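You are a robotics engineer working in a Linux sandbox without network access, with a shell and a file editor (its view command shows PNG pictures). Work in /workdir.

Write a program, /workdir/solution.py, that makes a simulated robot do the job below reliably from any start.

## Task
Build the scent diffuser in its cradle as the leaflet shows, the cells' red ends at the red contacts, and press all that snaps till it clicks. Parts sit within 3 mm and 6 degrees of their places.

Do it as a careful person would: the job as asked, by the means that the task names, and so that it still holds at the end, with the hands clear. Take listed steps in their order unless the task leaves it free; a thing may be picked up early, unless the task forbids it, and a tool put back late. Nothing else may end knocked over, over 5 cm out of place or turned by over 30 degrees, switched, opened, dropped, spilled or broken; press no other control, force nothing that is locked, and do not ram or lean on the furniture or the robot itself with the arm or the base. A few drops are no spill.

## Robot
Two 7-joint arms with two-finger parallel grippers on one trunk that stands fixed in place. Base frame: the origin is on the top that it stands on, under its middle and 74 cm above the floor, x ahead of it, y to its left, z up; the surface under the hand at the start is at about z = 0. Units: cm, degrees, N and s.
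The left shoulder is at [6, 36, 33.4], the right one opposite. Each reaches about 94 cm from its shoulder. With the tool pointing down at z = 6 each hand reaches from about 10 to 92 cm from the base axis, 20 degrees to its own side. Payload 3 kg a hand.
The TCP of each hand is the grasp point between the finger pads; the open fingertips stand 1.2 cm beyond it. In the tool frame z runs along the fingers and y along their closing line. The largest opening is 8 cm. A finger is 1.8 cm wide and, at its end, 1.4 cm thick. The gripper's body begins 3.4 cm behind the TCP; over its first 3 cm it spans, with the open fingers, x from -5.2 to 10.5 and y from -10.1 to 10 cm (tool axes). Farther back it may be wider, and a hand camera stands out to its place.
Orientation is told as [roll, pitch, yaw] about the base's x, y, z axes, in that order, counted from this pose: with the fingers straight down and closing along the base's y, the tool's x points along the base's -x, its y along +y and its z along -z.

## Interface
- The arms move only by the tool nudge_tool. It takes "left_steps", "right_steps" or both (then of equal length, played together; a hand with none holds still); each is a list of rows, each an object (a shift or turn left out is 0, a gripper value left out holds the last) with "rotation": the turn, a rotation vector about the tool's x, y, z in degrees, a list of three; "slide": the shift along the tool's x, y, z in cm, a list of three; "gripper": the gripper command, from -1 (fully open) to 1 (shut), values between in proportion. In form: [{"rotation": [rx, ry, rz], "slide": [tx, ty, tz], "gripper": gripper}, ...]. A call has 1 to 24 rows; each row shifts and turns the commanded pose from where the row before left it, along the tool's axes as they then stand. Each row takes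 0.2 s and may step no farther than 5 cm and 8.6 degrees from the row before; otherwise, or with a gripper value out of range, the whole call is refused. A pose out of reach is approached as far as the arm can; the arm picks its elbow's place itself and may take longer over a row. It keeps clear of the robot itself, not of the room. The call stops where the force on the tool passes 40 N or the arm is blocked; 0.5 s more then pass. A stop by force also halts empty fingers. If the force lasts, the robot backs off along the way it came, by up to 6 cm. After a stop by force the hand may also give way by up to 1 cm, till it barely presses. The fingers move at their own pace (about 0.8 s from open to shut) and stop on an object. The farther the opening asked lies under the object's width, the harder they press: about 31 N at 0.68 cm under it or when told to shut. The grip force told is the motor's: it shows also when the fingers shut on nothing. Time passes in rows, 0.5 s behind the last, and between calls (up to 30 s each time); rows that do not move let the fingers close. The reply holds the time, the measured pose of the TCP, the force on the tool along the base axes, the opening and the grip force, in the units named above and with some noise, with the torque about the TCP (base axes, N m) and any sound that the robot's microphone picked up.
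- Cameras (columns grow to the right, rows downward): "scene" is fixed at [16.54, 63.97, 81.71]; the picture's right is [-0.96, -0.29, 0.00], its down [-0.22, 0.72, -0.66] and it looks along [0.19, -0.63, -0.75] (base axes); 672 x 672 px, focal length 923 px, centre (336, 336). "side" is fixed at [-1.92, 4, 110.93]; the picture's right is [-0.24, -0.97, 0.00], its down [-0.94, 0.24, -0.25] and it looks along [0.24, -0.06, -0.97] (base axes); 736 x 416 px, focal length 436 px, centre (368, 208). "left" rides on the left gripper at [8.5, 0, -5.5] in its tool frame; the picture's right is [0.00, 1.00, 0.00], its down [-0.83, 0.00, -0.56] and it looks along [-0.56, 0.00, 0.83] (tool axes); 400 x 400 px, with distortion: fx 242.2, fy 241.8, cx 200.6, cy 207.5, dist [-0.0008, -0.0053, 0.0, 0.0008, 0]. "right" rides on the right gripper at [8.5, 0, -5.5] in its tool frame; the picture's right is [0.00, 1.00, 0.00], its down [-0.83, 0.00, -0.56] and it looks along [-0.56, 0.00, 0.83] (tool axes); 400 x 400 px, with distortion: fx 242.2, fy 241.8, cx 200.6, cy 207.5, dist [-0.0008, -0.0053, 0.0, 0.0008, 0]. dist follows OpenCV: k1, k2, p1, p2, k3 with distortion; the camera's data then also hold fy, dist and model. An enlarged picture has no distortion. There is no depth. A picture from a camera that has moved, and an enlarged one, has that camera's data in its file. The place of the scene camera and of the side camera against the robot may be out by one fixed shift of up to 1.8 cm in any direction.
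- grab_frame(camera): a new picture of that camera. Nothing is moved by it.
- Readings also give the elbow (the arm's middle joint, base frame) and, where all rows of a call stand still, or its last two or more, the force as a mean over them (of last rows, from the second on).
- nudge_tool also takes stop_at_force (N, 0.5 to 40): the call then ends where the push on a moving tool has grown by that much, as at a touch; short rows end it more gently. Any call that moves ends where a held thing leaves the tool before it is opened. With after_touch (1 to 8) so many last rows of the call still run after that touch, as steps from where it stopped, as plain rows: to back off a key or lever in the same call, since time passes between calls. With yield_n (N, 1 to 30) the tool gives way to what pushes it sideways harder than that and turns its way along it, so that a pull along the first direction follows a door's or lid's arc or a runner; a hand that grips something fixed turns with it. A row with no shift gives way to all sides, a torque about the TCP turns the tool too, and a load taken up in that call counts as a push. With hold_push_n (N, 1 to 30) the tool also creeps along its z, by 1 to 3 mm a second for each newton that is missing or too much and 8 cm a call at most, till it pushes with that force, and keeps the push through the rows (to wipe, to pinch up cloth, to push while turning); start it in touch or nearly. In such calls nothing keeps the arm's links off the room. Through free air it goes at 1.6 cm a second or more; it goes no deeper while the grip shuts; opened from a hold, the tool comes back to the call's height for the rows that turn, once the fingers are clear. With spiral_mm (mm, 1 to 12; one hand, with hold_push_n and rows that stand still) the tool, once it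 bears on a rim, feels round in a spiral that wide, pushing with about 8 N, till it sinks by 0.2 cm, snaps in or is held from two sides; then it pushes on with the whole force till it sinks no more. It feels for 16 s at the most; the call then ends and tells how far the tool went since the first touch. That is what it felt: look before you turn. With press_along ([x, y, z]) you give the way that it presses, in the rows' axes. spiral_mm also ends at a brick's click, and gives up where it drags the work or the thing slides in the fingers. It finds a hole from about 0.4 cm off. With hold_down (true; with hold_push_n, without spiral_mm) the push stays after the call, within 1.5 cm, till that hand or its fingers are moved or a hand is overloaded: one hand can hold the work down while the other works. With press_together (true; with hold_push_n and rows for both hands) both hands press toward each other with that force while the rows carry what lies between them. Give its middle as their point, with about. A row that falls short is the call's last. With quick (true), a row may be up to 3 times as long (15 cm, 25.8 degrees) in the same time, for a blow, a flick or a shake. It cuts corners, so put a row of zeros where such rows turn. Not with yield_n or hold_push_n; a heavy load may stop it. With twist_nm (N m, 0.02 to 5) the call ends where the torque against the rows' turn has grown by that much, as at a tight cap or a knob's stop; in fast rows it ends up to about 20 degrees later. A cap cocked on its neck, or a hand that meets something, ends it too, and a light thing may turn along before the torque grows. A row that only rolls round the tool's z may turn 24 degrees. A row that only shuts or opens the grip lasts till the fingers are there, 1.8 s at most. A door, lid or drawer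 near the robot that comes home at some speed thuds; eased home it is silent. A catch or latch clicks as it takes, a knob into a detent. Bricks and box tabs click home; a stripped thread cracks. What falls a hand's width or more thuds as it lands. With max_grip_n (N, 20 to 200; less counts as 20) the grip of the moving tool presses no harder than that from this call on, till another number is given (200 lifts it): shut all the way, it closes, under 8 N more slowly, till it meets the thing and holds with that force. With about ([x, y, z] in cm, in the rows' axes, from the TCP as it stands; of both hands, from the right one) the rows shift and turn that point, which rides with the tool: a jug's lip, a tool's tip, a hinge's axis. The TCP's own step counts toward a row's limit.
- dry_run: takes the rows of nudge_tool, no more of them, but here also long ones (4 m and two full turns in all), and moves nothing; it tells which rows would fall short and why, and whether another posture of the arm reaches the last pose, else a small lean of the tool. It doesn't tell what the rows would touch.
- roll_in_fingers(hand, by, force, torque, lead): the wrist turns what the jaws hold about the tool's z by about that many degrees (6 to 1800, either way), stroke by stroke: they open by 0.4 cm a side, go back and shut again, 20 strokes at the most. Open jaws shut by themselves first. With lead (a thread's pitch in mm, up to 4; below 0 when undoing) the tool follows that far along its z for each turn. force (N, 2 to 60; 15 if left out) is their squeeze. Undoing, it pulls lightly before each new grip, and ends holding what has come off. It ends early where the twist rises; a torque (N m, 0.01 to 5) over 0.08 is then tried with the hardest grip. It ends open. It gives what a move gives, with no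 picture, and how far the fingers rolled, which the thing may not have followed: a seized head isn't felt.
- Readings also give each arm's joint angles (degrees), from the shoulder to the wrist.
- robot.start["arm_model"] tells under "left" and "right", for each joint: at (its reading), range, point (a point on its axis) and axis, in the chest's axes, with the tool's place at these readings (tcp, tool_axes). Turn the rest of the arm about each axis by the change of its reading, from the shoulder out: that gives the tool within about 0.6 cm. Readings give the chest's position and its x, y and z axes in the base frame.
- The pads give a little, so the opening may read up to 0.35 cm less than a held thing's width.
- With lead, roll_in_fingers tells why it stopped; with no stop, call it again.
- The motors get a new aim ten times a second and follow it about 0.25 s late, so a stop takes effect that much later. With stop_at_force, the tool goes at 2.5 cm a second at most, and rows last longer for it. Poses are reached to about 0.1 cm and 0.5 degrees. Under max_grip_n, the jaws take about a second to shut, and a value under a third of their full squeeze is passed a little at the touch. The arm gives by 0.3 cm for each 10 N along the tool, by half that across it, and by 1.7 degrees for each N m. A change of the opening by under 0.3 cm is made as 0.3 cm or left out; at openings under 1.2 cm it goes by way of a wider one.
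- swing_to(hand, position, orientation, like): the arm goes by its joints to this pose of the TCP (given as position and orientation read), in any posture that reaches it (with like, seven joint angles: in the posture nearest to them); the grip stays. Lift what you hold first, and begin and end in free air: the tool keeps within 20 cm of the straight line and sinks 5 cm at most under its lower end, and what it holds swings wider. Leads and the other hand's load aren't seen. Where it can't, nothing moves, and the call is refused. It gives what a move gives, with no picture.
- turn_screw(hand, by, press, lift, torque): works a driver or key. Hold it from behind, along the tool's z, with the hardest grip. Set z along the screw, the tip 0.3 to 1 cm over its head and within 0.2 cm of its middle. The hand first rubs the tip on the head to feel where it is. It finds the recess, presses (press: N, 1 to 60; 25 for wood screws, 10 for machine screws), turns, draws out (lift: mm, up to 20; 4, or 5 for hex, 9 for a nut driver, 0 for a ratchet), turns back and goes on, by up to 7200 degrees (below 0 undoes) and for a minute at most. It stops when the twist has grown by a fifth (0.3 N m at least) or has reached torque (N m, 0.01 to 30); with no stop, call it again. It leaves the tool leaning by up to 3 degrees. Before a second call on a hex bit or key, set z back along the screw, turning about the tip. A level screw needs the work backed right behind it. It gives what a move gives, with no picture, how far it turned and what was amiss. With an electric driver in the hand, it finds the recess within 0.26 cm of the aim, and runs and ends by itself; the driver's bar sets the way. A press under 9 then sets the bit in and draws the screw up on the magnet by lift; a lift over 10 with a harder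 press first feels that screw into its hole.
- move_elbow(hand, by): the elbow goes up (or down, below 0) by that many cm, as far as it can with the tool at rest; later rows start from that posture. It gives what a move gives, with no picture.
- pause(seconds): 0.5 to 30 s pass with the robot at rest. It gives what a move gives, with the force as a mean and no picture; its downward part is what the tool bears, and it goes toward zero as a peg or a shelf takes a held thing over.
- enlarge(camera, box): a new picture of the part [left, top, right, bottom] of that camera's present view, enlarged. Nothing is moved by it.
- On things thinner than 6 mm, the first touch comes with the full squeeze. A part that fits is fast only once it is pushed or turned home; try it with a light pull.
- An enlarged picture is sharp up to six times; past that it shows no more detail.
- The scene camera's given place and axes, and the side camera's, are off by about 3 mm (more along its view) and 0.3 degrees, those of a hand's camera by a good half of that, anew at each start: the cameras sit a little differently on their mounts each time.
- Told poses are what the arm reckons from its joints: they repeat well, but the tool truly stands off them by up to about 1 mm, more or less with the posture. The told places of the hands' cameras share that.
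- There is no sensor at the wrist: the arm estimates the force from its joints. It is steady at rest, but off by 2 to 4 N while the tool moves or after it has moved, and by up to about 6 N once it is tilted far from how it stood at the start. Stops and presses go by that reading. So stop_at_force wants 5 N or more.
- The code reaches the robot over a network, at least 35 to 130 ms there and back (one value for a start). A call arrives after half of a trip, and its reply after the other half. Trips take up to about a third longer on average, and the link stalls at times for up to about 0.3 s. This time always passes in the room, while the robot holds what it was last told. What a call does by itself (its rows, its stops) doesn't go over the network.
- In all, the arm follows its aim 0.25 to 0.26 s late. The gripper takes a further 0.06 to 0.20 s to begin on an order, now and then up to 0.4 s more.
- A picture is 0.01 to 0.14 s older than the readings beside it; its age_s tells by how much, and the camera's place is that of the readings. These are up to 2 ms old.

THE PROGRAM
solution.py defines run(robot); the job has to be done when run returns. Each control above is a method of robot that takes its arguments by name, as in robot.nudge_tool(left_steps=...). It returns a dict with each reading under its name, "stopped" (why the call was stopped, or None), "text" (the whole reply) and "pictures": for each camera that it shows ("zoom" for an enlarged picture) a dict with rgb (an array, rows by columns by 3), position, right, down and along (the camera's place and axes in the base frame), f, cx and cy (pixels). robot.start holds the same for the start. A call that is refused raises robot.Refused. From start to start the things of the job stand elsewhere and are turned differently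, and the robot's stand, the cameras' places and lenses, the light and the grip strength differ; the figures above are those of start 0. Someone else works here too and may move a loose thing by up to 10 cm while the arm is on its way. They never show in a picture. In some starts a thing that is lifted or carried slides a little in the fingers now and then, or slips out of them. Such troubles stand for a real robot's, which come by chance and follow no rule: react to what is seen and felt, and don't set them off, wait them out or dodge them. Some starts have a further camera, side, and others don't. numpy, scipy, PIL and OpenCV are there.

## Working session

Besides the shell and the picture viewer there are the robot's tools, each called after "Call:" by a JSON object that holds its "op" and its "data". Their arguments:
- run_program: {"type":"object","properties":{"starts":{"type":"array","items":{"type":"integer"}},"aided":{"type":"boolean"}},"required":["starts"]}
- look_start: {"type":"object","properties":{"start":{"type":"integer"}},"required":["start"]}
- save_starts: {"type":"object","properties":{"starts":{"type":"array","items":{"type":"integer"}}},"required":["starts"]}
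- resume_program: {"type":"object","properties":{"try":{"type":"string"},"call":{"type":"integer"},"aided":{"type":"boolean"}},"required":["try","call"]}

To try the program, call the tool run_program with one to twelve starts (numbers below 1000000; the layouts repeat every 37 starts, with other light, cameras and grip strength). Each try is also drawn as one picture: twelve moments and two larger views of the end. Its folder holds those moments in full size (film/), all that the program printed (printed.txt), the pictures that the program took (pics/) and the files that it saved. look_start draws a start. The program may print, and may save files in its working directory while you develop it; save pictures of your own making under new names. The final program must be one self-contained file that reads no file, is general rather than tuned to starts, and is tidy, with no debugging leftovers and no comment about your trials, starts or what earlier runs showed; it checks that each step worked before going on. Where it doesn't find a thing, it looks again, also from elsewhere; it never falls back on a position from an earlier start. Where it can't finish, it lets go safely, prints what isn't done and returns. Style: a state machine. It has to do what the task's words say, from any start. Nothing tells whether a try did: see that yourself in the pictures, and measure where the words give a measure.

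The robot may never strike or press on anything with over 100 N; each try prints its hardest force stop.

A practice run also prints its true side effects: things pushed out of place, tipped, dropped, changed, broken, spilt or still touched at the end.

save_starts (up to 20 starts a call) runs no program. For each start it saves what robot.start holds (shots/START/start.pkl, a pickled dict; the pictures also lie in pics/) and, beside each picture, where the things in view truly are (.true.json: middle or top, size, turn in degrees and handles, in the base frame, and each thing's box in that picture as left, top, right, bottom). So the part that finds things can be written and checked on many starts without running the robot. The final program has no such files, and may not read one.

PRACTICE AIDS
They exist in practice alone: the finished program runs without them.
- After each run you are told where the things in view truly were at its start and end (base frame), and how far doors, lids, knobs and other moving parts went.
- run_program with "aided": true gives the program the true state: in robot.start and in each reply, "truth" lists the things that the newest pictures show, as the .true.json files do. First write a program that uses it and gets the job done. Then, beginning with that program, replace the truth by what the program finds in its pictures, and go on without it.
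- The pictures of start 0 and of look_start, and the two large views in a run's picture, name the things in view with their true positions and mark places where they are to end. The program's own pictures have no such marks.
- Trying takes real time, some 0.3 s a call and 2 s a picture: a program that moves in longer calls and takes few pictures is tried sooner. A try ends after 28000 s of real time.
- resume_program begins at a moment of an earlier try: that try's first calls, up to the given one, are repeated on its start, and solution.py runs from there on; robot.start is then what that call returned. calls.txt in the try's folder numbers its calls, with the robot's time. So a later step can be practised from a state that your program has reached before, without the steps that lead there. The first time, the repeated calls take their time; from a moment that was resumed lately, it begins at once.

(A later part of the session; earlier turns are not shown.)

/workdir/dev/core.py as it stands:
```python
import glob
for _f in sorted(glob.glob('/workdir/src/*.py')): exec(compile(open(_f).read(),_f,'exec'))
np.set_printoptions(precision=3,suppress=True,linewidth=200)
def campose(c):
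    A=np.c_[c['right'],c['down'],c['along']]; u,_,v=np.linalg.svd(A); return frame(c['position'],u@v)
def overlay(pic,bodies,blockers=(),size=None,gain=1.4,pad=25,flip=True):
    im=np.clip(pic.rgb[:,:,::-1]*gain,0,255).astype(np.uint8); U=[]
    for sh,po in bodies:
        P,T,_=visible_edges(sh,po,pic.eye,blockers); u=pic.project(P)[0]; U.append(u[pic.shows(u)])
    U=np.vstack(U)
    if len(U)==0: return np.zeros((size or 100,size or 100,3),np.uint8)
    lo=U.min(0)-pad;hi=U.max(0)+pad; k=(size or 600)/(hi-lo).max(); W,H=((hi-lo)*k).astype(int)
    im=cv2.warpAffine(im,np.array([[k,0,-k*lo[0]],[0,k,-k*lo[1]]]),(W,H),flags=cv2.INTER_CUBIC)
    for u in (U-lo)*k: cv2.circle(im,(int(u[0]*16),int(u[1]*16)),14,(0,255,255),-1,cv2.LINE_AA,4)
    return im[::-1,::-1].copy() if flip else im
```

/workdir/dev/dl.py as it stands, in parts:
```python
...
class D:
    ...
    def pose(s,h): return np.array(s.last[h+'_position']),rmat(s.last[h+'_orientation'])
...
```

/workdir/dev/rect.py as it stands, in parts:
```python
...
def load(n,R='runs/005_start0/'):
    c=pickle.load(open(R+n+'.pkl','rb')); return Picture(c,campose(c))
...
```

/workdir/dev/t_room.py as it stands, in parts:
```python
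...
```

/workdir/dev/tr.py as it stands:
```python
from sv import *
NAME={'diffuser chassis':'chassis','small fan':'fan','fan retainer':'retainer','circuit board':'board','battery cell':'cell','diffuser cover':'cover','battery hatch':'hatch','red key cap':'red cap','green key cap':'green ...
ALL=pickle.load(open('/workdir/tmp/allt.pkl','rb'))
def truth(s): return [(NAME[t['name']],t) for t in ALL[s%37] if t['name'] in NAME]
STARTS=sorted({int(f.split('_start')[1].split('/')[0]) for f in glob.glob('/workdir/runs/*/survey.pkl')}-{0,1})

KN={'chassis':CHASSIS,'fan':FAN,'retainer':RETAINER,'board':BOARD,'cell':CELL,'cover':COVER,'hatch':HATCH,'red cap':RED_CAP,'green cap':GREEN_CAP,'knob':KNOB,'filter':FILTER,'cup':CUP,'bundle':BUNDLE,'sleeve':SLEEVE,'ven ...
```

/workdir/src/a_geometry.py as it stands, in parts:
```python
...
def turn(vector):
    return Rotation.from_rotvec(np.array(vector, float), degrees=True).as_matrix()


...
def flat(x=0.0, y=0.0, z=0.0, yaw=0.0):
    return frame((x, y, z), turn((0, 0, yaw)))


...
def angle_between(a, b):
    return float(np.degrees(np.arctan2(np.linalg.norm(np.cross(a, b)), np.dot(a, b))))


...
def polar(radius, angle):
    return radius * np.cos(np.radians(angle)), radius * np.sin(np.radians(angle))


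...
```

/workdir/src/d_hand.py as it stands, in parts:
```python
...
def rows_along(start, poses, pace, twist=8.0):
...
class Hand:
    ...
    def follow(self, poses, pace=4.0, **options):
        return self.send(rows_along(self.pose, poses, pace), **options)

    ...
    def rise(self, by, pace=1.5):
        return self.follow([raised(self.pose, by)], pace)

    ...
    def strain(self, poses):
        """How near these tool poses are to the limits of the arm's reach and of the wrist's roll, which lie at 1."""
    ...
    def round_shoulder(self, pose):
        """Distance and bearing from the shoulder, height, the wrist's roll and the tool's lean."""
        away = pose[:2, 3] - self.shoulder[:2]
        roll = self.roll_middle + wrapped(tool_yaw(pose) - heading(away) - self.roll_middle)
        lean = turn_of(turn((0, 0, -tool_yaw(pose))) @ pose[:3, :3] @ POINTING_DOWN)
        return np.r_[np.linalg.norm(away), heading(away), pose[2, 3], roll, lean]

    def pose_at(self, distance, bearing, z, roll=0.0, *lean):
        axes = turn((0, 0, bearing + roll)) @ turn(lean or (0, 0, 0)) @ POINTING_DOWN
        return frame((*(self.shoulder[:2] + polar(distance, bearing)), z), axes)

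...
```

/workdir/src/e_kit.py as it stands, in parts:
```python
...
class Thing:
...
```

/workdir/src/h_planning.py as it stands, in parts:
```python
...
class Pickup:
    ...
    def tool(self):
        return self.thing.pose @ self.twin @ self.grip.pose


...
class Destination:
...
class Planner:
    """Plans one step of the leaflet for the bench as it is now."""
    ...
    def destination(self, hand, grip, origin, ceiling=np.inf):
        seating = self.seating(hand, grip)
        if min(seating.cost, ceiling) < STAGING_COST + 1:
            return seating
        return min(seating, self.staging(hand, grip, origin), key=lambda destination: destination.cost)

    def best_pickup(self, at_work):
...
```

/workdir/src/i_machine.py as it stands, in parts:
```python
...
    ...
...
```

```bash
    short = apart(hand.pose, goal)[0] < 3
    floor = min(a[2], b[2]) if short else floor - min(lowest_corners(boxes, pose).min() - pose[2, 3] for pose in (hand.pose, goal))
    options = {}
    for height, waist in itertools.product(max(floor, min(a[2], b[2])) + np.arange(0, 40, 2.5), WAISTS):
        top_a, top_b, in_a, in_b = (place.copy() for place in (a, b, a, b))
        top_a[2] = in_a[2] = max(a[2], height)
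        top_b[2] = in_b[2] = max(b[2], height)
        in_a[0], in_b[0] = np.clip([a[0], b[0]], *waist)
        cost = height + 0.15 * (abs(in_a[0] - a[0]) + abs(in_b[0] - b[0]))
        options[cost] = [a, top_a, in_a, in_b, top_b, b]
    margin = min(1.5, *(near.gap(boxes, pose) for pose in (hand.pose, goal))) - 0.1
    for cost in sorted(options):
        legs = [hand.arc(start, end) for start, end in itertools.pairwise(options[cost]) if np.abs(end - start).max() > 0.01]
        poses = [hand.pose] + sum(legs, [])
        if hand.strain(np.array(poses[1:] or poses)).max() > max(1.02, hand.strain(hand.pose)):
            continue
        if all(near.gap(boxes, pose) > margin for pose in poses_between(poses)):
            yield legs


def poses_between(corners):
    for start, end in itertools.pairwise(corners):
        count = int(np.ceil((apart(start, end) / (2.0, 10.0)).max()))
        yield from (shifted(start, step_between(start, end) * (k + 1) / count) for k in range(count))
E
cat > src/i_machine.py <<'E'

# ----------------------------------------------------------------------------
# The job as a state machine
# ----------------------------------------------------------------------------

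PARKING = (38, 65, 44)   # distance and outward bearing from the shoulder, height
SURVEYS = [  # rounds of views: distance from the shoulder, height, lean and outward bearings
    (38, 48, 16, (-50, -15, 20, 55)),
    (46, 38, 4, (-65, -35, -5, 25, 55)),
]
PLANS_PER_STEP = 10
GOOD_FIT = 0.33


class Mishap(Exception):
    """Something did not go as expected."""


class Builder:
    """Each state is a method that does its part, checks it and returns the next state."""

    def __init__(self, robot):
        self.hands = [Hand(robot, side) for side in ("left", "right")]
        self.hand = None       # the hand at work
        self.bench = Bench()
        self.todo = list(LEAFLET)
        self.plans = 0         # made for the present step
        self.pickup = None
        self.held = None       # the pose of the part in the tool frame
        self.destination = None
        self.seat = None       # where the last look at the work showed the seat

    @property
    def step(self):
        return self.todo[0]

    def planner(self):
        return Planner(self.bench, self.hands, self.step)

    # Moving about

    def parking(self, hand):
        distance, bearing, height = PARKING
        return hand.pose_at(distance, bearing * hand.outward, height)

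    def swing_high(self, hand, pose):
        """A move well above everything on the table."""
        hand.follow(hand.arc(hand.round_shoulder(hand.pose), hand.round_shoulder(pose)), 4.8)

    def put_to_work(self, hand):
        if self.hand not in (None, hand):
            self.travel(self.parking(self.hand))
        self.hand = hand

    def boxes(self):
        boxes = hand_boxes(self.hand.opening)
        if self.held is None:
            return boxes
        load = carry(self.held, self.step.kind.shape.skin)
        return np.array([*boxes, (load.min(0), load.max(0))])

    def travel(self, goal):
        hand, floor = self.hand, 8.5 if self.held is None else CARRYING_HEIGHT
        hand.lift_elbow()
        for legs in itertools.islice(ways(self.bench, hand, goal, self.boxes(), floor), 12):
            if not legs or hand.can_follow(sum(legs, [])):
                for leg in legs:
                    self.expect(hand.follow(leg, 4.0 if self.held is None else 3.0), "the hand was stopped on its way")
                if (apart(hand.pose, goal) < (1.0, 4.0)).all():
                    return
                break
        hand.out_of_reach.append(goal)
        raise Mishap("no way to the place")

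    @staticmethod
    def expect(fact, otherwise):
        if not fact:
            raise Mishap(otherwise)

    # Looking

    def held_shape(self):
        return filter_shape(self.hand.opening) if self.step.kind is FILTER else self.step.kind.shape

    def holding(self):
        kind = self.step.kind
        return self.held is not None and self.hand.opening > (kind.squeeze or self.pickup.grip.width) - 0.6

    def look_at_held(self):
        """Finds the part in the fingers."""
        hand, kind, shape = self.hand, self.step.kind, self.held_shape()
        self.expect(self.holding(), "the part is gone from the fingers")
        pose = hand.pose @ self.held
        pictures = hand.photograph(carry(pose, shape.skin), 0.6)
        cov = spread((0.1, 0.06, 0.04), (0.5, 0.7, 1.5 if kind.period else 0.01), hand.pose[:3, :3])
        fit = fit_shape(shape, pose, cov, pictures, [hand.body()])
        self.expect(fit.support > GOOD_FIT, "the part doesn't show in the fingers")
        self.held = inverse(hand.pose) @ fit.pose

    def look_at_work(self, doubt):
        """Finds the work round the seat, and from it the seat."""
        hand, bench, assembly = self.hand, self.bench, self.bench.assembly()
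        size = np.abs(self.step.kind.shape.skin).max() + 3.5
        points = assembly.skin[np.linalg.norm(assembly.skin - self.step.seat, axis=1) < size]
        pictures = hand.photograph(carry(bench.work, points), 0.2 + 2 * doubt, 3 if size > 10 else 2)
        blockers = [hand.body()] + ([] if self.held is None else [(self.held_shape(), hand.pose @ self.held)])
        fit = fit_shape(assembly, bench.work, spread((doubt, doubt, 0.06), (0.12, 0.12, 3 * doubt)), pictures, blockers)
        self.expect(fit.support > GOOD_FIT, "the work doesn't show")
        bench.work = flat(*fit.pose[:2, 3], CRADLE_FLOOR, heading(fit.pose[:3, 0]))
        self.seat = frame(carry(fit.pose, self.step.seat), bench.work[:3, :3]) @ self.destination.pose

    def tool_over_seat(self, height):
        return raised(self.seat @ inverse(self.held), height)

    def above_seat(self):
        """How far the held part still has to go."""
        return (self.hand.pose @ self.held)[2, 3] - self.seat[2, 3]

    # The states

    def prepare(self):
        for hand in self.hands:
            calibrated = hand.calibrate()
            hand.rise(38 - hand.pose[2, 3], 4.0)
            place = hand.round_shoulder(hand.pose)
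            place[[0, 2]] = PARKING[0], PARKING[2]
            hand.follow([hand.pose_at(*place)])
            if not calibrated:
                hand.calibrate()
        self.swing_high(self.hands[1], self.parking(self.hands[1]))
        return self.survey

    def survey(self):
        """Looks over the whole table, again from elsewhere where a part doesn't show."""
        bench, pictures = self.bench, []
        if self.hand:
            self.travel(self.parking(self.hand))
        kinds = [step.kind for step in self.todo] + ([CRADLE, RACK] if bench.work is None else [])
        known = [] if bench.work is None else bench.placed() + bench.fixtures
        for distance, height, lean, bearings in SURVEYS:
            for hand in self.hands:
                for bearing in bearings:
                    self.swing_high(hand, hand.pose_at(distance, bearing * hand.outward, height, 0, 0, lean, 0))
                    pictures += hand.quarters()
                self.swing_high(hand, self.parking(hand))
            finder = Finder(pictures, Grid(flat(-10, -105), (95, 195), 0.25))
            found = finder.find(kinds, known)
            if len(found) == len(kinds):
                break
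        self.hand = None
        bench.room = Room(finder, known + found, self.hands)
        bench.loose = [thing for thing in found if thing.kind not in (CRADLE, RACK)]
        bench.fixtures += [thing for thing in found if thing.kind is RACK]
        for thing in found:
            if thing.kind is CRADLE:
                along = heading(thing.pose[:3, 0])
                bench.work = flat(*thing.pose[:2, 3], CRADLE_FLOOR, wrapped(along + 90, 180) - 90)
        return self.give_up if bench.work is None else self.plan

    def plan(self):
        if not self.todo:
            return self.finish
        self.plans += 1
        if self.plans > PLANS_PER_STEP:
            return self.give_up
        self.pickup = self.planner().best_pickup(self.hand)
        self.expect(self.pickup, "no way to take the part")
        return self.approach

    def approach(self):
        """Hovers over the part and finds it exactly."""
        self.put_to_work(self.pickup.hand)
        hand, thing, planned = self.hand, self.pickup.thing, self.pickup.tool()
        near = self.bench.surroundings([planned[:3, 3]])
        hover = raised(planned, thing.points()[:, 2].max() + FINGERTIP + 3 - planned[2, 3])
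        while near.gap(hand_boxes(WIDE_OPEN), hover) < 0.8:
            hover = raised(hover, 1)
        self.travel(hover)
        pictures = hand.photograph(thing.points(), 1.0)
        fit = fit_resting(thing.kind, thing.pose, 0.25, 2.5, pictures, [hand.body()])
        self.expect(fit.support > GOOD_FIT, "the part is not where it was")
        thing.pose = fit.pose
        return self.grasp if (apart(planned, self.pickup.tool()) < (0.7, 8.0)).all() else self.plan

    def grasp(self):
        hand, pickup, kind = self.hand, self.pickup, self.step.kind
        thing, tool = pickup.thing, pickup.tool()
        above = raised(tool, thing.points()[:, 2].max() + 0.5 - lowest_corners(hand_boxes(0), tool).min())
        hand.open_to(pickup.grip.width + FINGER_PLAY)
        self.expect(hand.reach(raised(above, 1.5), within=0.05), "the hand didn't get over the part")
        self.expect(hand.follow([tool], 0.4, stop_at_force=8) and hand.reach(tool, 1.0), "something is under the fingers")
        hand.open_to(kind.squeeze, max_grip_n=kind.grip_force)
        hand.rest()
        self.held = inverse(hand.pose) @ thing.pose @ pickup.twin
        self.bench.loose.remove(thing)
        self.expect(self.holding() and hand.opening < pickup.grip.width + 0.4, "the fingers didn't get the part")
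        hand.rise(2.0, 1.0)
        self.look_at_held()
        return self.carry

    def carry(self):
        hand, step = self.hand, self.step
        self.destination = self.planner().destination(hand, self.pickup.grip, hand.pose[:3, 3])
        self.expect(np.isfinite(self.destination.cost), "nowhere to take the part")
        if not self.destination.seat:
            return self.set_down
        self.seat = self.bench.work @ flat(*step.seat) @ self.destination.pose
        look = self.tool_over_seat(step.depth + 2.0)
        if step.kind in (CHASSIS, COVER):
            look = min((look @ flat(0, side * 7.5, -1) for side in SIDES), key=hand.strain)
            while self.bench.surroundings([look[:3, 3]]).gap(self.boxes(), look) < 1:
                look = raised(look, 1)
        self.travel(look)
        return self.align

    def set_down(self):
        """Stands the part on a free place, to take it anew."""
        hand, kind, place = self.hand, self.step.kind, self.destination.pose
        self.travel(raised(place @ inverse(self.held), 2.5))
        self.look_at_held()
        self.expect(hand.reach(raised(place @ inverse(self.held), 0.5), within=0.05), "the hand didn't get to the place")
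        hand.follow([raised(place @ inverse(self.held), -0.15)], 0.15, stop_at_force=6)
        self.bench.loose.append(Thing(kind, place))
        self.let_go(self.pickup.grip.width + 2)
        return self.plan

    def let_go(self, opening):
        self.hand.open_to(opening)
        self.held = None
        self.hand.rise(4.0)
        self.hand.open_to(WIDE_OPEN)

    def align(self):
        hand, step = self.hand, self.step
        self.look_at_held()
        self.look_at_work(0.25 if step.kind is CHASSIS else 0.12)
        if step.kind in (CHASSIS, COVER):
            self.expect(hand.follow([self.tool_over_seat(self.above_seat())], 2.0), "the hand was stopped over the work")
        self.expect(hand.reach(self.tool_over_seat(step.depth + 0.4)), "the hand didn't get over the seat")
        self.look_at_held()
        if step.kind not in (CHASSIS, COVER):
            self.look_at_work(0.05)
        self.expect(hand.reach(self.tool_over_seat(step.depth + 0.25)), "the hand didn't get over the seat")
        return self.insert

    def insert(self):
        """Lowers the part into its seat, feels for the way where it catches, and pushes it home."""
        hand, step = self.hand, self.step
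        hand.clicked = False
        if step.kind is FILTER or step.let_go:
            hand.follow([self.tool_over_seat(step.let_go)], 0.15, stop_at_force=8)
        else:
            hand.follow([self.tool_over_seat(-0.15)], 0.15, stop_at_force=8)
            if not hand.clicked and self.above_seat() > 0.3:
                hand.push(8)
            if not hand.clicked and self.above_seat() > 0.3:
                hand.push(12, spiral_mm=2)
            self.expect(hand.clicked or self.above_seat() < 0.3, "the part doesn't go in")
            for force in (8, 15, 21) if step.snaps else (10,):
                if not hand.clicked:
                    hand.push(force)
        self.let_go(self.pickup.grip.width + FINGER_PLAY)
        return self.press if step.snaps and not hand.clicked else self.check

    def press(self):
        """Presses the part with the fingertips, harder and harder, till it clicks."""
        hand, step = self.hand, self.step
        touch = frame(self.seat[:3, 3] + (step.kind.height + FINGERTIP + step.let_go / 2) * UP, tool_axes(tool_yaw(hand.pose)))
        if step.kind is COVER:
            touch = raised(touch, -0.5)
        hand.open_to(step.straddle)
        self.expect(hand.reach(raised(touch, 2.0)), "the hand didn't get over the part")
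        hand.follow([touch], 0.3, stop_at_force=8)
        for force in (10, 18, 24, 30):
            if not hand.clicked:
                hand.push(force)
        self.let_go(step.straddle)
        return self.check

    def check(self):
        hand, step, bench = self.hand, self.step, self.bench
        shape = step.kind.shape
        pictures = hand.photograph(carry(self.seat, shape.skin), 0.6)
        cov = spread((0.08, 0.08, 0.2), (1.5, 1.5, 1.5 if step.kind.period else 0.01))
        fit = fit_shape(shape, self.seat, cov, pictures, [hand.body(), (bench.assembly(), bench.work)])
        bench.built.append(Thing(step.kind, flat(*step.seat) @ self.destination.pose))
        print(f"{step.kind.name}: in place")
        self.todo.pop(0)
        self.plans = 0
        return self.plan

    def recover(self):
        hand = self.hand
        self.plans += 1
        if self.plans > PLANS_PER_STEP:
            return self.give_up
        if hand is None:
            return self.survey
        hand.rest()
        if self.holding():
            hand.rise(self.step.depth + 2)
            return self.carry
        self.let_go(hand.opening + FINGER_PLAY)
        return self.survey

    def finish(self):
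        self.travel(self.parking(self.hand))
        print("The diffuser is built.")

    def give_up(self):
        print("Not done: " + ", ".join(step.kind.name for step in self.todo))


def run(robot):
    builder = Builder(robot)
    state = builder.prepare
    while state:
        try:
            state = state()
        except (Mishap, robot.Refused) as mishap:
            print(f"{state.__name__}: {mishap}")
            state = builder.recover
E
python - <<'E'
p='/workdir/src/f_finding.py'; s=open(p).read()
s=s.replace("def find(self, kinds):","def find(self, kinds, known=()):")
s=s.replace("for other in found):","for other in [*known, *found]):")
open(p,'w').write(s)
E
cat > dev/t_room.py <<'E'
from tr import *
import time
from types import SimpleNamespace as NS
KINDS={k.name:k for k in [CRADLE,RACK]+[s.kind for s in LEAFLET]}
def fake(side):
    h=Hand.__new__(Hand); h.side=side; h.outward=1 if side=='left' else -1; h.shoulder=np.array([6,36*h.outward,33.4]); h.roll_middle=-45*h.outward; h.out_of_reach=[]; h.opening=8
    h.pose=h.pose_at(38,65*h.outward,44); return h
HANDS=[fake('left'),fake('right')]
def bench_of(s):
    found=[Thing(KINDS[n],p) for n,p in pickle.load(open(f'/workdir/tmp/found_{s}.pkl','rb'))]
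    F=Finder(sum(survey(s),[]),Grid(flat(-8,-100),(90,180),.25)); b=Bench(); b.room=Room(F,found,HANDS)
    b.loose=[t for t in found if t.kind not in(CRADLE,RACK)]; b.fixtures=[t for t in found if t.kind is RACK]
    c=[t for t in found if t.kind is CRADLE][0]; b.work=flat(*c.pose[:2,3],.6,wrapped(heading(c.pose[:3,0])+90,180)-90); return b
def plot(b,k=3):
    im=np.zeros((125*k,240*k,3),np.uint8); px=lambda P:(np.c_[(125-P[:,1])*k,(105-P[:,0])*k]).astype(int)
    for u in px(b.room.grid.places(*np.nonzero(b.room.bare))): cv2.circle(im,tuple(u),1,(60,40,30),-1)
    P=b.room.points[np.argsort(b.room.points[:,2])]; C=cv2.applyColorMap(np.clip(P[:,2:]*8,0,255).astype(np.uint8),cv2.COLORMAP_JET)[:,0]
    for u,c in zip(px(P),C): cv2.circle(im,tuple(u),1,c.tolist(),-1)
    for t in b.loose+b.fixtures+b.placed(): cv2.polylines(im,[cv2.convexHull(px(t.points()).astype(np.int32))],True,(255,255,255))
    return im
if __name__=='__main__':
    ims=[]
    for s in STARTS[:9]:
        t0=time.time(); b=bench_of(s); print(s,len(b.room.points),round(heading(b.room.grid.pose[:3,0])),round(heading(b.work[:3,0])+90),f'{time.time()-t0:.1f}s'); ims.append(plot(b)); pickle.dump((b.room.__dict__),open(f'/workdir/tmp/room_{s}.pkl','wb'))
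    mont(ims,3,640)
E
export OMP_NUM_THREADS=1 OPENBLAS_NUM_THREADS=1; python dev/t_find2.py | cut -c1-140; python dev/t_room.py
```

```text
/dev/vda        252G  2.6G   79G   4% /
['== 40 32s found 19', '== 45 32s found 19', '== 47 32s found 19', '== 49 32s found 19', '== 52 32s found 19', '== 57 32s found 19', '== 58 
cradle     .34/.08     .42/.07     .36/.07     .29/.08     .40/.04     .50/.08     .37/.07     .42/.08     .44/.11     .36/.07     
cell rack  .28/.06     .37/.05     .36/.06     .26/.06     .36/.07     .13/.08     .13/.06     .17/.05     .38/.06     .32/.05     
chassis    .20/.07     .27/.08     .28/.07     .27/.09     .29/.10     .25/.08     .25/.09     .31/.09     .17/.07     .23/.08     
fan        .32/.00     .38/.00     .35/.00     .29/.00     .35/.00     .33/.00     .32/.00     .36/.00     .40/.00     .33/.00     
fan retain .40/.00     .44/.12     .50/.09     .49/.12     .46/.10     .53/.13     .48/.12     .51/.11     .37/.07     .41/.12     
circuit bo .22/.00     .28/.00     .24/.00     .18/.00     .17/.00     .19/.00     .12/.00     .29/.00     .25/.00     .23/.00     
cell       .28/.00     .36/.00     .31/.00     .31/.00     .31/.00     .10/.06     .12/.06     .06/.08     .35/.00     .26/.00     
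cover      .35/.18     .42/.17     .32/.14     .41/.15     .41/.15     .38/.14     .39/.17     .39/.14     .45/.16     .37/.16     
battery ha .32/.18     .64/.23     .47/.11     .22/.17     .65/.16     .58/.22     .52/.23     .58/.13     .49/.15     .52/.16     
red key ca .46/.16     .47/.19     .30/.17     .46/.17     .50/.18     .47/.13     .45/.17     .47/.16     .48/.20     .39/.13     
green key  .44/.10     .41/.11     .42/.10     .47/.10     .38/.11     .51/.12     .45/.00     .44/.11     .47/.11     .35/.10     
speed knob .37/.11     .37/.15     .35/.11     .35/.11     .40/.11     .40/.13     .32/.12     .37/.13     .38/.17     .31/.10     
filter pad .26/.13     .26/.17     .27/.15     .25/.09     .27/.13     .27/.15     .27/.13     .21/.14     .36/.15     .21/.10     
turret cup .22/.14     .34/.19     .19/.15     .24/.10@5   .25/.19     .33/.17     .32/.14     .23/.17     .26/.15     .25/.15@5   
tube bundl .25/.24     .34/.22     .26/.19     .37/.27     .31/.21     .25/.18     .39/.29     .36/.23     .39/.25     .36/.26     
clear slee .42/.20     .40/.19     .38/.20     .39/.22     .40/.21     .36/.19     .44/.20     .29/.21     .35/.22     .36/.22     
vent cap   .40/.14     .45/.15     .43/.14     .48/.13     .40/.16     .46/.17     .46/.17     .46/.09     .48/.16     .45/.15     
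40 27668 0 0 1.6s
45 35482 0 0 1.4s
47 30309 0 0 1.5s
49 31760 0 0 1.4s
52 34859 0 0 1.4s
57 28280 0 0 1.4s
58 33396 0 0 1.3s
60 37338 0 0 1.4s
65 36942 0 0 1.4s
```

View /workdir/tmp/m.png

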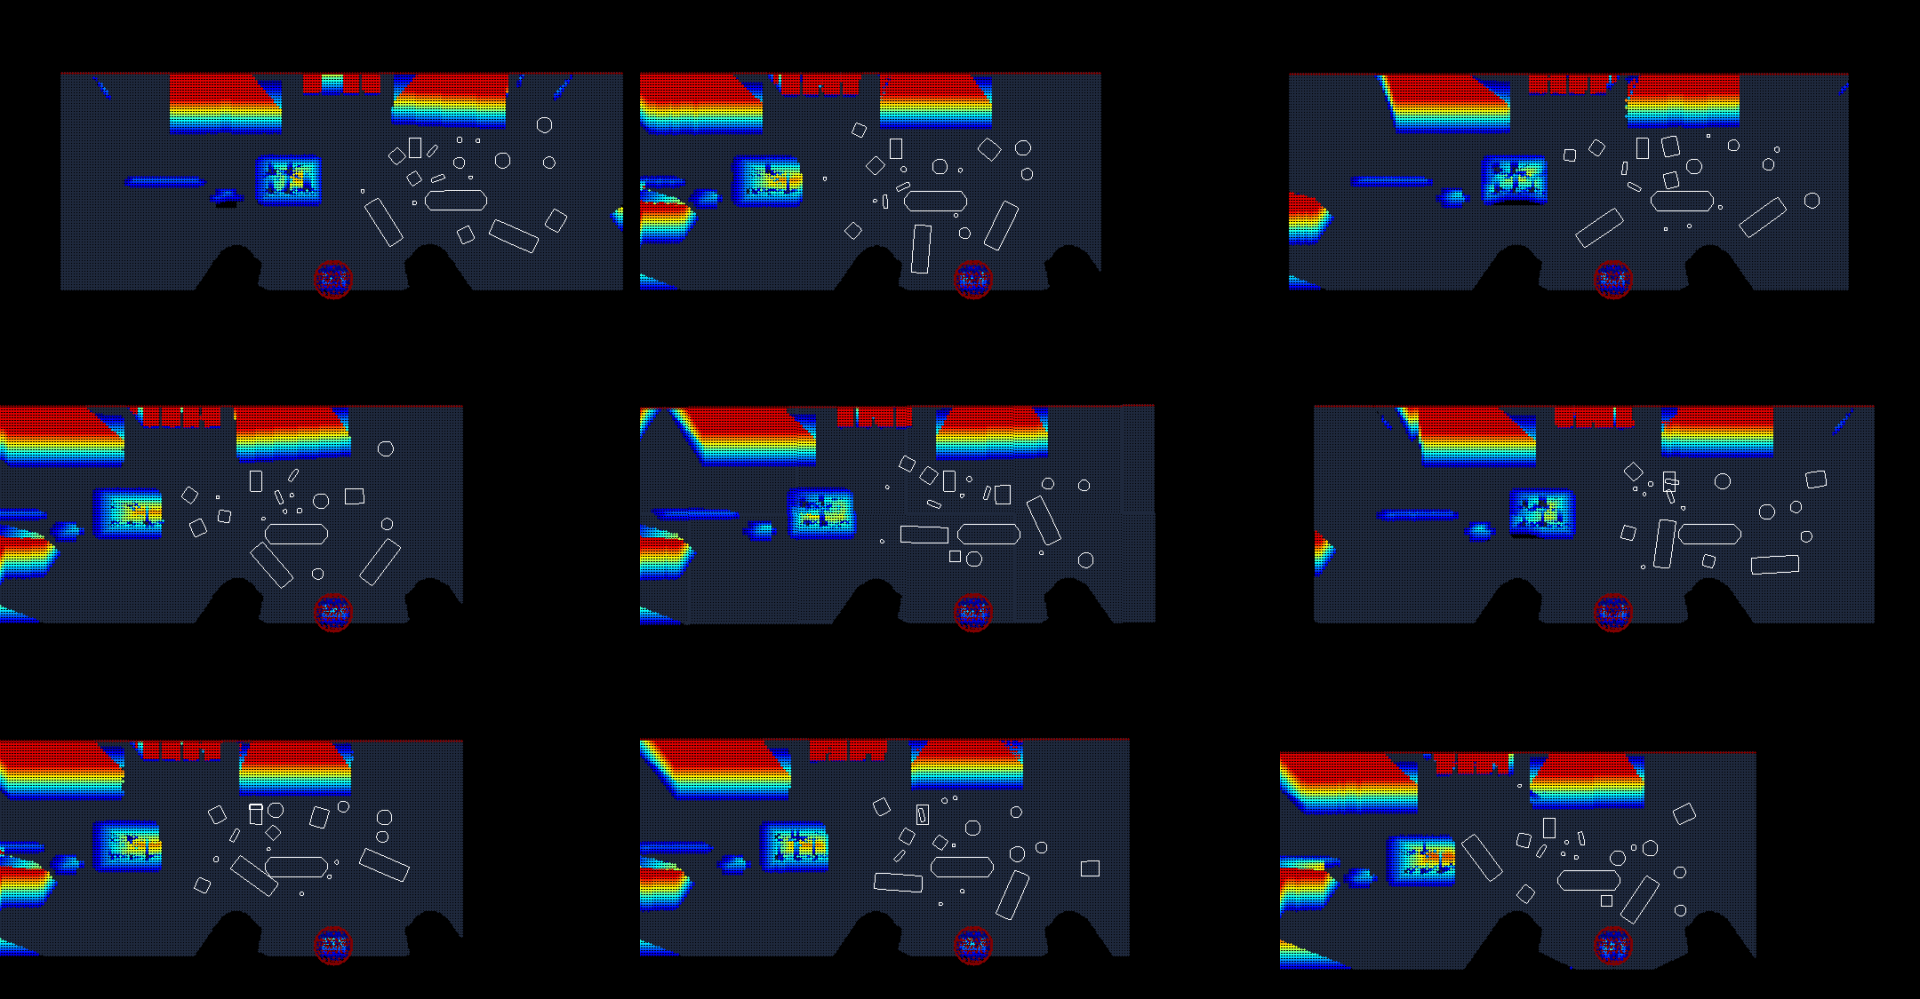

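```bash
cd /workdir && ls src && cat > dev/t_plan.py <<'E'
from t_room import *
def sim(s):
    b=bench_of(s); at=None; out=[]; t0=time.time()
    for step in LEAFLET:
        txt=step.kind.name[:4]+':'
        for k in range(4):
            P=Planner(b,HANDS,step); p=P.best_pickup(at)
            if p is None: txt+='NONE'; b.loose.remove([t for t in b.loose if t.kind is step.kind][0]); d=Destination(0,np.eye(4),True); break
            at=p.hand; b.loose.remove(p.thing); d=Planner(b,HANDS,step).destination(p.hand,p.grip,p.thing.pose[:3,3]); lean=angle_between(p.tool()[:3,2],-UP)
            txt+=f'{p.hand.side[0]}{p.cost:.1f}'+(f'/{lean:.0f}d' if lean>3 else '')+(f'>{d.cost:.1f}' if d.seat else f'~{d.cost-5:.1f},')
            if d.seat: break
            b.loose.append(Thing(step.kind,d.pose))
        b.built.append(Thing(step.kind,flat(*step.seat)@d.pose)); out.append(txt)
    return f'{s} {time.time()-t0:.0f}s '+' '.join(out)
if __name__=='__main__':
    from multiprocessing import Pool
    with Pool(2) as P: print('\n'.join(P.map(sim,[int(a) for a in sys.argv[1:]] or STARTS)))
E
export OMP_NUM_THREADS=1 OPENBLAS_NUM_THREADS=1; python dev/t_plan.py
```

```text
a_geometry.py
b_shapes.py
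c_fitting.py
d_hand.py
e_kit.py
f_finding.py
g_bench.py
h_planning.py
i_machine.py
40 5s chas:NONE fan:NONE fan :r0.3>3.5 fan :NONE circ:NONE cell:NONE cell:NONE cove:NONE batt:NONE red :NONE gree:NONE spee:NONE filt:NONE turr:NONE tube:NONE clea:NONE vent:NONE
45 6s chas:r0.0>0.1 fan:l0.0>0.4 fan :l0.3>0.4 fan :r0.7>0.1 circ:NONE cell:r0.3>0.2 cell:r0.4>0.2 cove:l0.2>1.3 batt:l0.3~1.4,r0.2>0.1 red :r0.1>0.1 gree:r4.4>0.1 spee:r0.3>0.2 filt:r0.2>0.1 turr:r0.0>0.1 tube:r0.3>0.0 clea:l1.5/48d~0.5,l0.0>0.3 vent:r0.1>0.1
47 9s chas:l0.5>0.2 fan:l4.9>0.3 fan :l0.0>0.4 fan :r0.2/12d~1.5,l0.1>0.3 circ:l0.0>0.4 cell:l0.0>0.2 cell:l0.2>0.2 cove:r0.4/15d~1.5,l0.2>0.1 batt:l0.2>0.1 red :l1.4/15d~0.9,l0.0>0.2 gree:l0.3>0.2 spee:r0.3/15d~1.4,l0.0>0.2 filt:r0.1~1.4,l0.0>0.4 turr:r0.1~1.8,l0.0>0.3 tube:r0.1~1.4,l0.0>0.2 clea:NONE vent:l0.5>0.3
49 8s chas:r0.2>0.1 fan:l2.0>0.4 fan :l0.2>0.3 fan :r0.2>0.1 circ:l0.1>0.9 cell:r0.3>0.2 cell:r0.4/15d~1.3,r0.1>0.2 cove:l0.2>1.1 batt:l0.5/15d~1.7,r0.3>0.1 red :r0.1>0.1 gree:r0.2>0.1 spee:r0.1>0.2 filt:r0.1>0.1 turr:r0.0>0.1 tube:l0.0>0.3 clea:r1.6/48d~0.5,r0.0>0.0 vent:r0.0>0.1
52 5s chas:r0.0>0.3 fan:r0.1>0.5 fan :l0.2>0.1 fan :r0.3>0.6 circ:l0.1>0.3 cell:l0.2>0.2 cell:l0.2/12d~1.2,l0.1>0.3 cove:l0.2>0.1 batt:l0.0>0.2 red :l0.0>0.1 gree:l0.1>0.2 spee:l0.2>0.2 filt:r0.1>0.6 turr:l0.6/15d~0.8,l0.0>0.1 tube:l0.6>0.0 clea:NONE vent:l0.2>0.1
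57 4s chas:l0.1>0.5 fan:NONE fan :NONE fan :l0.1>2.8 circ:l0.2>0.6 cell:l4.6>0.3 cell:NONE cove:r0.4/15d~1.7,l0.0>0.5 batt:l0.1>0.3 red :l0.2>0.6 gree:l0.0>0.4 spee:l0.1>0.5 filt:NONE turr:NONE tube:NONE clea:NONE vent:NONE
58 11s chas:r5.4>0.1 fan:r0.2>0.1 fan :r0.0>0.1 fan :r0.1>0.1 circ:l1.4/30d~1.5,r0.2>0.2 cell:l0.3/15d~1.2,r0.2>0.2 cell:NONE cove:l0.1~1.2,r0.2>0.0 batt:l0.1~1.5,r0.1>0.1 red :r0.1>0.1 gree:r0.2>0.1 spee:l0.7/15d~1.3,r0.1>0.2 filt:r1.1/12d~0.8,r0.0>0.1 turr:r0.5>0.1 tube:r0.2>0.0 clea:NONE vent:r0.1>0.1
60 7s chas:r0.0~1.1,r0.3>0.2 fan:r0.1>0.2 fan :r0.0>0.3 fan :r0.0>0.3 circ:r0.2>0.3 cell:r0.2>0.1 cell:NONE cove:l0.2>0.2 batt:l0.1>0.4 red :l1.5>0.3 gree:l0.3>0.3 spee:l0.2>0.3 filt:l0.2>0.2 turr:l0.0>0.2 tube:l0.2>0.1 clea:r1.6/48d~0.9,r0.0>0.2 vent:r0.0>0.2
65 6s chas:r2.5/45d~1.8,r0.1>0.2 fan:r0.2>0.2 fan :r0.1>0.2 fan :NONE circ:r1.0>0.2 cell:r0.2>0.1 cell:r2.5>0.2 cove:l0.2>0.9 batt:r0.2>0.1 red :r0.2>0.1 gree:r0.1>0.1 spee:r0.1>0.2 filt:l0.0>0.4 turr:l0.1>0.3 tube:l0.1>0.3 clea:r1.6/48d~0.5,r0.0>0.1 vent:r0.2>0.2
66 8s chas:r2.2>0.1 fan:r0.0>0.1 fan :r0.0>0.1 fan :r0.9/30d~1.0,r0.2>0.1 circ:r0.1>0.2 cell:r0.1~0.9,r0.1>0.2 cell:r0.0~1.1,r0.2>0.2 cove:l0.4>1.2 batt:l1.0/30d~1.4,r0.0>0.1 red :r0.1>0.1 gree:r0.0>0.1 spee:l0.2>0.9 filt:r0.0>0.1 turr:r0.3>0.1 tube:r0.3>0.0 clea:r1.4/48d~0.3,r0.0>0.0 vent:r0.2>0.1
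```

```bash
cd /workdir && for d in runs/01[7-9]* runs/02[0-2]*; do echo "== $d $(wc -l < $d/printed.txt)"; head -c 900 $d/printed.txt; echo; done | cut -c1-260 | head -120; python - <<'E'
import pickle,glob
import numpy as np
np.set_printoptions(precision=1,suppress=True)
for f in sorted(glob.glob('/workdir/tmp/found_*.pkl')):
    print(f[-6:-4],[p[:2,3] for n,p in pickle.load(open(f,'rb')) if n=='cradle'],end='; ')
print()
print(pickle.load(open('/workdir/shots/0/start.pkl','rb'))['arm_model']['right'])
E
```

```text
== runs/017_start0 41
   reset [-64.4, -24.2, -5.3, 136.7, -2.0, 67.3, 1.4]
  table cover sup 0.77 n609 d [-0.07 -0.11 -0.09  0.02  0.04  0.03]
  width 5.79 30.8
  lift cover sup 0.70 n472 d [ 0.04  0.01 -0.    0.01  0.02  0.14]
  put cover sup 0.71 n471 d [-0.02  0.01  0.02  0.37  0.07  0.04]
   # 435 nudge_tool stopped in row 5 (left hand): the force on the tool changed by as much as was asked; the commanded pose now li {}
   insert off [ 0.02  0.   -0.03] F [0.  0.8 0.3] w 5.79
== saved 8 call 437
STEP 7 cover left cost 0.98 clear [5.76 0.71] grip yaw 0 seat 0
  table cover sup 0.79 n566 d [-0.13 -0.02 -0.04  0.06 -0.03  0.15]
  width 5.79 31.1
  lift cover sup 0.76 n408 d [-0.    0.03  0.02  0.24  0.08 -0.03]
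  far chassis sup 0.50 n135 d [ 0.05 -0.18  0.05 -0.06  0.06  0.17]
  near cover sup 0.72 n407 d [-0.03 -0.   -0.03  0.09  0.08  0.05]
  miss [ 0.045 -0.074  0.064  0.155  0.017  0.085]
   # 485 nudg
== runs/018_start0 75
STEP 8 hatch left cost 0.85 clear [3.97 0.39] grip yaw -180 seat 180
  table hatch sup 0.64 n349 d [-0.04 -0.07 -0.04 -0.13  0.15 -0.19]
  width 1.11 30.7
  lift hatch sup 0.59 n226 d [ 0.03 -0.04 -0.    0.06 -0.93 -0.43]
  far cover sup 0.73 n439 d [ 0.02  0.01 -0.   -0.02  0.06 -0.01]
  near hatch sup 0.53 n223 d [ 0.01 -0.05 -0.05  0.06  0.19 -0.06]
  near cover sup 0.74 n443 d [ 0.   -0.01 -0.    0.02  0.09 -0.01]
  miss [-0.022 -0.014 -0.032 -0.28   0.005  0.066]
   # 553 nudge_tool stopped in row 7 (left hand): the force on the tool changed by as much as was asked; the commanded pose now li {}
   insert off [ 0.03 -0.06  0.17] F [-1.7  1.   2.1] w 1.11
   push 8 off [ 0.04 -0.03  0.15] F [-1.2  1.5  7.1] w 1.11
   # 555 nudge_tool  {'heard': 'snap'}
   push 15 off [ 0.02 -0.02  0.03] F [-3.5  5.1 13.5] w 1.11
   push 22 off [ 0.02 -0.02  0.02] F [-5.1  7.3 22. ] w 1.11
   push 30 o
== runs/019_start0 14
STEP 12 filter left cost 2.35 clear [6.65 0.04] grip yaw 0 seat 30
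  table filter sup 0.58 n162 d [-0.07 -0.22 -0.32 -0.13  0.22  0.  ]
Traceback (most recent call last):
  File "solution.py", line 6, in run
    h,t,G,b=x.plan(i); x.pick(h,t,G); x.align(h,i,b); x.insert(h)
                       ~~~~~~^^^^^^^
  File "/workdir/dev/exp.py", line 104, in pick
    h.open_to(opening or min(8,w+.7)); h.reach(shifted(g,(0,0,top+1.7-g[2,3]))); assert h.follow([g],.3,stop_at_force=8); h.reach(g,1); h.open_to(grip,max_grip_n=force); h.rest(); assert h.opening>w-.8
                                                                                                                          
== runs/020_start0 54
STEP 12 filter left cost 2.26 clear [6.68 0.06] grip yaw 0 seat 30
  table filter sup 0.57 n160 d [-0.07  0.03 -0.03 -0.11  0.08 -0.  ]
4.2 4.2 0.1
3.8 3.81 1.1
   # 757 nudge_tool stopped in row 1 (left hand): the held thing left the tool; the commanded pose is now the measured one {}
3.45 3.45 4.2
  lift filter sup 0.39 n120 d [-0.13 -0.16 -0.05  1.    0.65  0.  ]
  far cover sup 0.70 n361 d [-0.04 -0.1  -0.03  0.02  0.03  0.02]
  near filter sup 0.36 n126 d [-0.05  0.05 -0.08  0.12  0.    0.  ]
  near cover sup 0.72 n282 d [ 0.01 -0.   -0.    0.04  0.03 -0.01]
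  miss [-0.005 -0.006  0.023  0.004 -0.198  0.073]
   # 793 nudge_tool stopped in row 6 (left hand): the force on the tool changed by as much as was asked; the commanded pose now li {}
   insert off [-0.02 -0.02  0.08] F [-0.1  1.9  0.5] w 3.45
   open off [-0.02 -0.02  0.08] F [ 0.2  1.8 -0.5] w 4.74
  check filter sup 0.75 n11
== runs/021_start0 47
[ 38.934  21.751 204.249  -0.     48.      0.   ] 1.7905928130550186
[ 0.032  0.047 -5.92  -0.043 -0.332  0.003] [97.8, -63.2, -116.2, 152.6, -161.8, 17.6, -104.6]
  table sleeve sup 0.43 n504 d [-0.03  0.05 -0.04 -0.1   0.09  1.48]
True
5.55 18.4
  lift sleeve sup 0.48 n527 d [ 0.12  0.04 -0.1  -0.02  0.02  0.  ]
[ 34.92   13.332 213.984   0.028 -41.973  -0.011] 4.858174078460228
[-0.011  0.013 -5.044  0.304  0.287  0.215] [134.9, -34.3, -114.1, 136.2, -43.3, 82.4, -171.1]
  put sleeve sup 0.45 n526 d [ 0.02 -0.01  0.06  0.25  0.16  0.  ]
   # 964 nudge_tool stopped in row 5 (right hand): the force on the tool changed by as much as was asked; the commanded pose now l {}
   insert off [-0.02 -0.    0.03] F [-1.5 -1.5 -0.7] w 5.55
== saved 17 call 966
STEP 15 sleeve right cost 0.07 clear [7.71 0.87] grip yaw -225 seat 0
  table sleeve sup 0.64 n515 d [-0.01  0.18 -0.02  0.02  0.1   0.  ]

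== runs/022_start0 31
   push 15.0 off [0.04 0.06 0.08] F [-3.4 -4.8 17.1] w 0.0
   # 1097 nudge_tool  {'heard': 'snap'}
   push 22.0 off [ 0.05 -0.02 -0.02] F [-4.3 -6.4 20.2] w 0.0
   push 26.0 off [ 0.05 -0.02 -0.03] F [-5.1 -7.5 25.8] w 0.0
   push 30.0 off [ 0.06 -0.02 -0.03] F [-6.  -8.6 28.7] w 0.0
Traceback (most recent call last):
  File "solution.py", line 5, in run
    x.press(h,(5.5,0,13.8),tool_yaw(h.pose)-heading(x.work()[:3,0])*0,(15,22,26,30,35))
    ~~~~~~~^^^^^^^^^^^^^^^^^^^^^^^^^^^^^^^^^^^^^^^^^^^^^^^^^^^^^^^^^^^^^^^^^^^^^^^^^^^^
  File "/workdir/dev/exp.py", line 132, in press
    for x in np.atleast_1d(f): s.push(h,float(x))
                               ~~~~~~^^^^^^^^^^^^
40 [array([ 29.7, -46. ])]; 45 [array([29.4, 14.1])]; 47 [array([ 29.6, -26. ])]; 49 [array([29.6, 13.9])]; 52 [array([29.4, -5.9])]; 57 [array([ 29.4, -36. ])]; 58 [array([29.6, 14. ])]; 60 [array([29.5,  4.1])]; 65 [array([24.5,  9.1])]; 66 [array([29.5, 14. ])]; 
{'at': [-0.59, -18.01, 0.69, 144.99, 0.27, 53.02, -0.12], 'range': [[-164.0, 164.0], [-99.0, 99.0], [-164.0, 164.0], [6.0, 174.0], [-164.0, 164.0], [-33.0, 179.0], [-209.0, 119.0]], 'point': [[6.0, -36.0, 0.0], [6.0, -36.0, 0.0], [-3.77, -35.9, 30.05], [4.07, -35.88, 32.61], [39.71, -35.9, 16.1], [39.71, -35.9, 16.1], [48.51, -35.92, 5.4]], 'axis': [[0.0, 0.0, 1.0], [0.0104, 0.9999, 0.0], [-0.3092, 0.0032, 0.951], [-0.001, 1.0, -0.0037], [0.7989, -0.0014, -0.6015], [0.0018, 1.0, 0.0], [0.0001, 0.0, -1.0]], 'slides': [False, False, False, False, False, False, False], 'tcp': [48.52, -35.92, -4.6], 'tool_axes': [[-1.0, -0.0004, -0.0001], [-0.0004, 1.0, 0.0], [0.0001, 0.0, -1.0]]}
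```

```bash
cd /workdir && cat > solution.py <<'E'
import sys; sys.path.insert(0,'/workdir/dev')
from core import *
def run(robot):
    L,R=Hand(robot,'left'),Hand(robot,'right'); f=open('log.txt','w')
    for h in (L,R):
        h.rise(38-h.pose[2,3],4); p=h.round_shoulder(h.pose); p[[0,2]]=38,44; h.follow([h.pose_at(*p)])
    L.follow(L.arc(L.round_shoulder(L.pose),np.array([38,65,44,0,0,0,0.])))
    R.follow(R.arc(R.round_shoulder(R.pose),np.array([38,-10,20,0,0,0,0.])))
    seen=set()
    for lean in (0,15):
      for z in (3,8,14,22):
        for roll in (-90,0,90,180):
            line=f'lean {lean} z {z} roll {roll}: '
            for r in (32,30,28,26,24,22):
                a=R.round_shoulder(R.pose); b=np.array([38,-10,z,roll,0,0,0.]); goal=R.pose_at(r,-10,z,roll); goal[:3,:3]=turn(-lean*np.array([*polar(1,80),0]))@goal[:3,:3]
                if lean and goal[0,2]>0: goal[:3,:3]=turn(2*lean*np.array([*polar(1,80),0]))@goal[:3,:3]
                d=robot.dry_run(right_steps=rows_along(R.pose,R.arc(a,b)+[goal],400,170)); t=d['text']
                bad='right hand would fall short' in d; line+=f"{r}:{'ok' if not bad else 'P' if 'posture' in t and 'no posture' not in t.lower() and 'no other posture' not in t else '--'}({R.strain(goal):.2f}) "
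                if bad and len(seen)<6 and (r,roll) in((24,0),(28,90),(26,0)): seen.add(t); print(lean,z,roll,r,t[:900],file=f)
            print(line,file=f)
E
```

```text
(no output)
```

Call:
{"op": "run_program", "data": {"starts": [40]}}

```text
start 40: the program ran to its end; ended at 40 s after 198 calls; force stops 0; side effects: none; picture: runs/024_start40/film.png
truly, at the start (base frame, cm): diffuser chassis middle [21.4, -19.1, 1.6], turned -148.0 degrees; small fan middle [37.8, -30.2, 0.5], turned -146.0 degrees; circuit board middle [46.2, -24.1, 1.4], turned 41.0 degrees; filter pad middle [43.7, -47.3, 0.5], turned 65.0 degrees; scented tube bundle middle [43.8, -81.0, 3.4], turned 80.0 degrees; fan retainer middle [38.2, -51.5, 0.5], turned -98.0 degrees; fan retainer middle [33.0, -11.2, 0.5], turned 11.0 degrees; battery cell middle [37.8, -39.2, 0.7], turned 111.0 degrees; battery cell middle [48.2, -37.3, 0.7], turned -42.0 degrees; diffuser cover middle [16.1, -67.8, 1.7], turned -114.0 degrees; battery hatch middle [16.6, -49.7, 0.8], turned -156.0 degrees; speed knob middle [52.2, -47.4, 0.8], turned -73.0 degrees; green key cap middle [28.7, -30.6, 0.6], turned -139.0 degrees; red key cap middle [51.9, -54.3, 0.6], turned -9.0 degrees; turret cup middle [57.8, -79.1, 1.7], turned -90.0 degrees; clear sleeve middle [21.8, -83.7, 2.8], turned 55.0 degrees
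truly, at the end (base frame, cm): diffuser chassis middle [21.4, -19.1, 1.6], turned -148.0 degrees; small fan middle [37.8, -30.2, 0.5], turned -146.0 degrees; circuit board middle [46.2, -24.1, 1.4], turned 41.0 degrees; filter pad middle [43.7, -47.3, 0.5], turned 65.0 degrees; scented tube bundle middle [43.8, -81.0, 3.4], turned 80.0 degrees; fan retainer middle [38.2, -51.5, 0.5], turned -98.0 degrees; fan retainer middle [33.0, -11.2, 0.5], turned 11.0 degrees; battery cell middle [37.8, -39.2, 0.7], turned 111.0 degrees; battery cell middle [48.2, -37.3, 0.7], turned -42.0 degrees; diffuser cover middle [16.1, -67.8, 1.7], turned -114.0 degrees; battery hatch middle [16.6, -49.7, 0.8], turned -156.0 degrees; speed knob middle [52.2, -47.4, 0.8], turned -73.0 degrees; green key cap middle [28.7, -30.6, 0.6], turned -139.0 degrees; red key cap middle [51.9, -54.3, 0.6], turned -9.0 degrees; turret cup middle [57.8, -79.1, 1.7], turned -90.0 degrees; clear sleeve middle [21.8, -83.7, 2.8], turned 55.0 degrees
```

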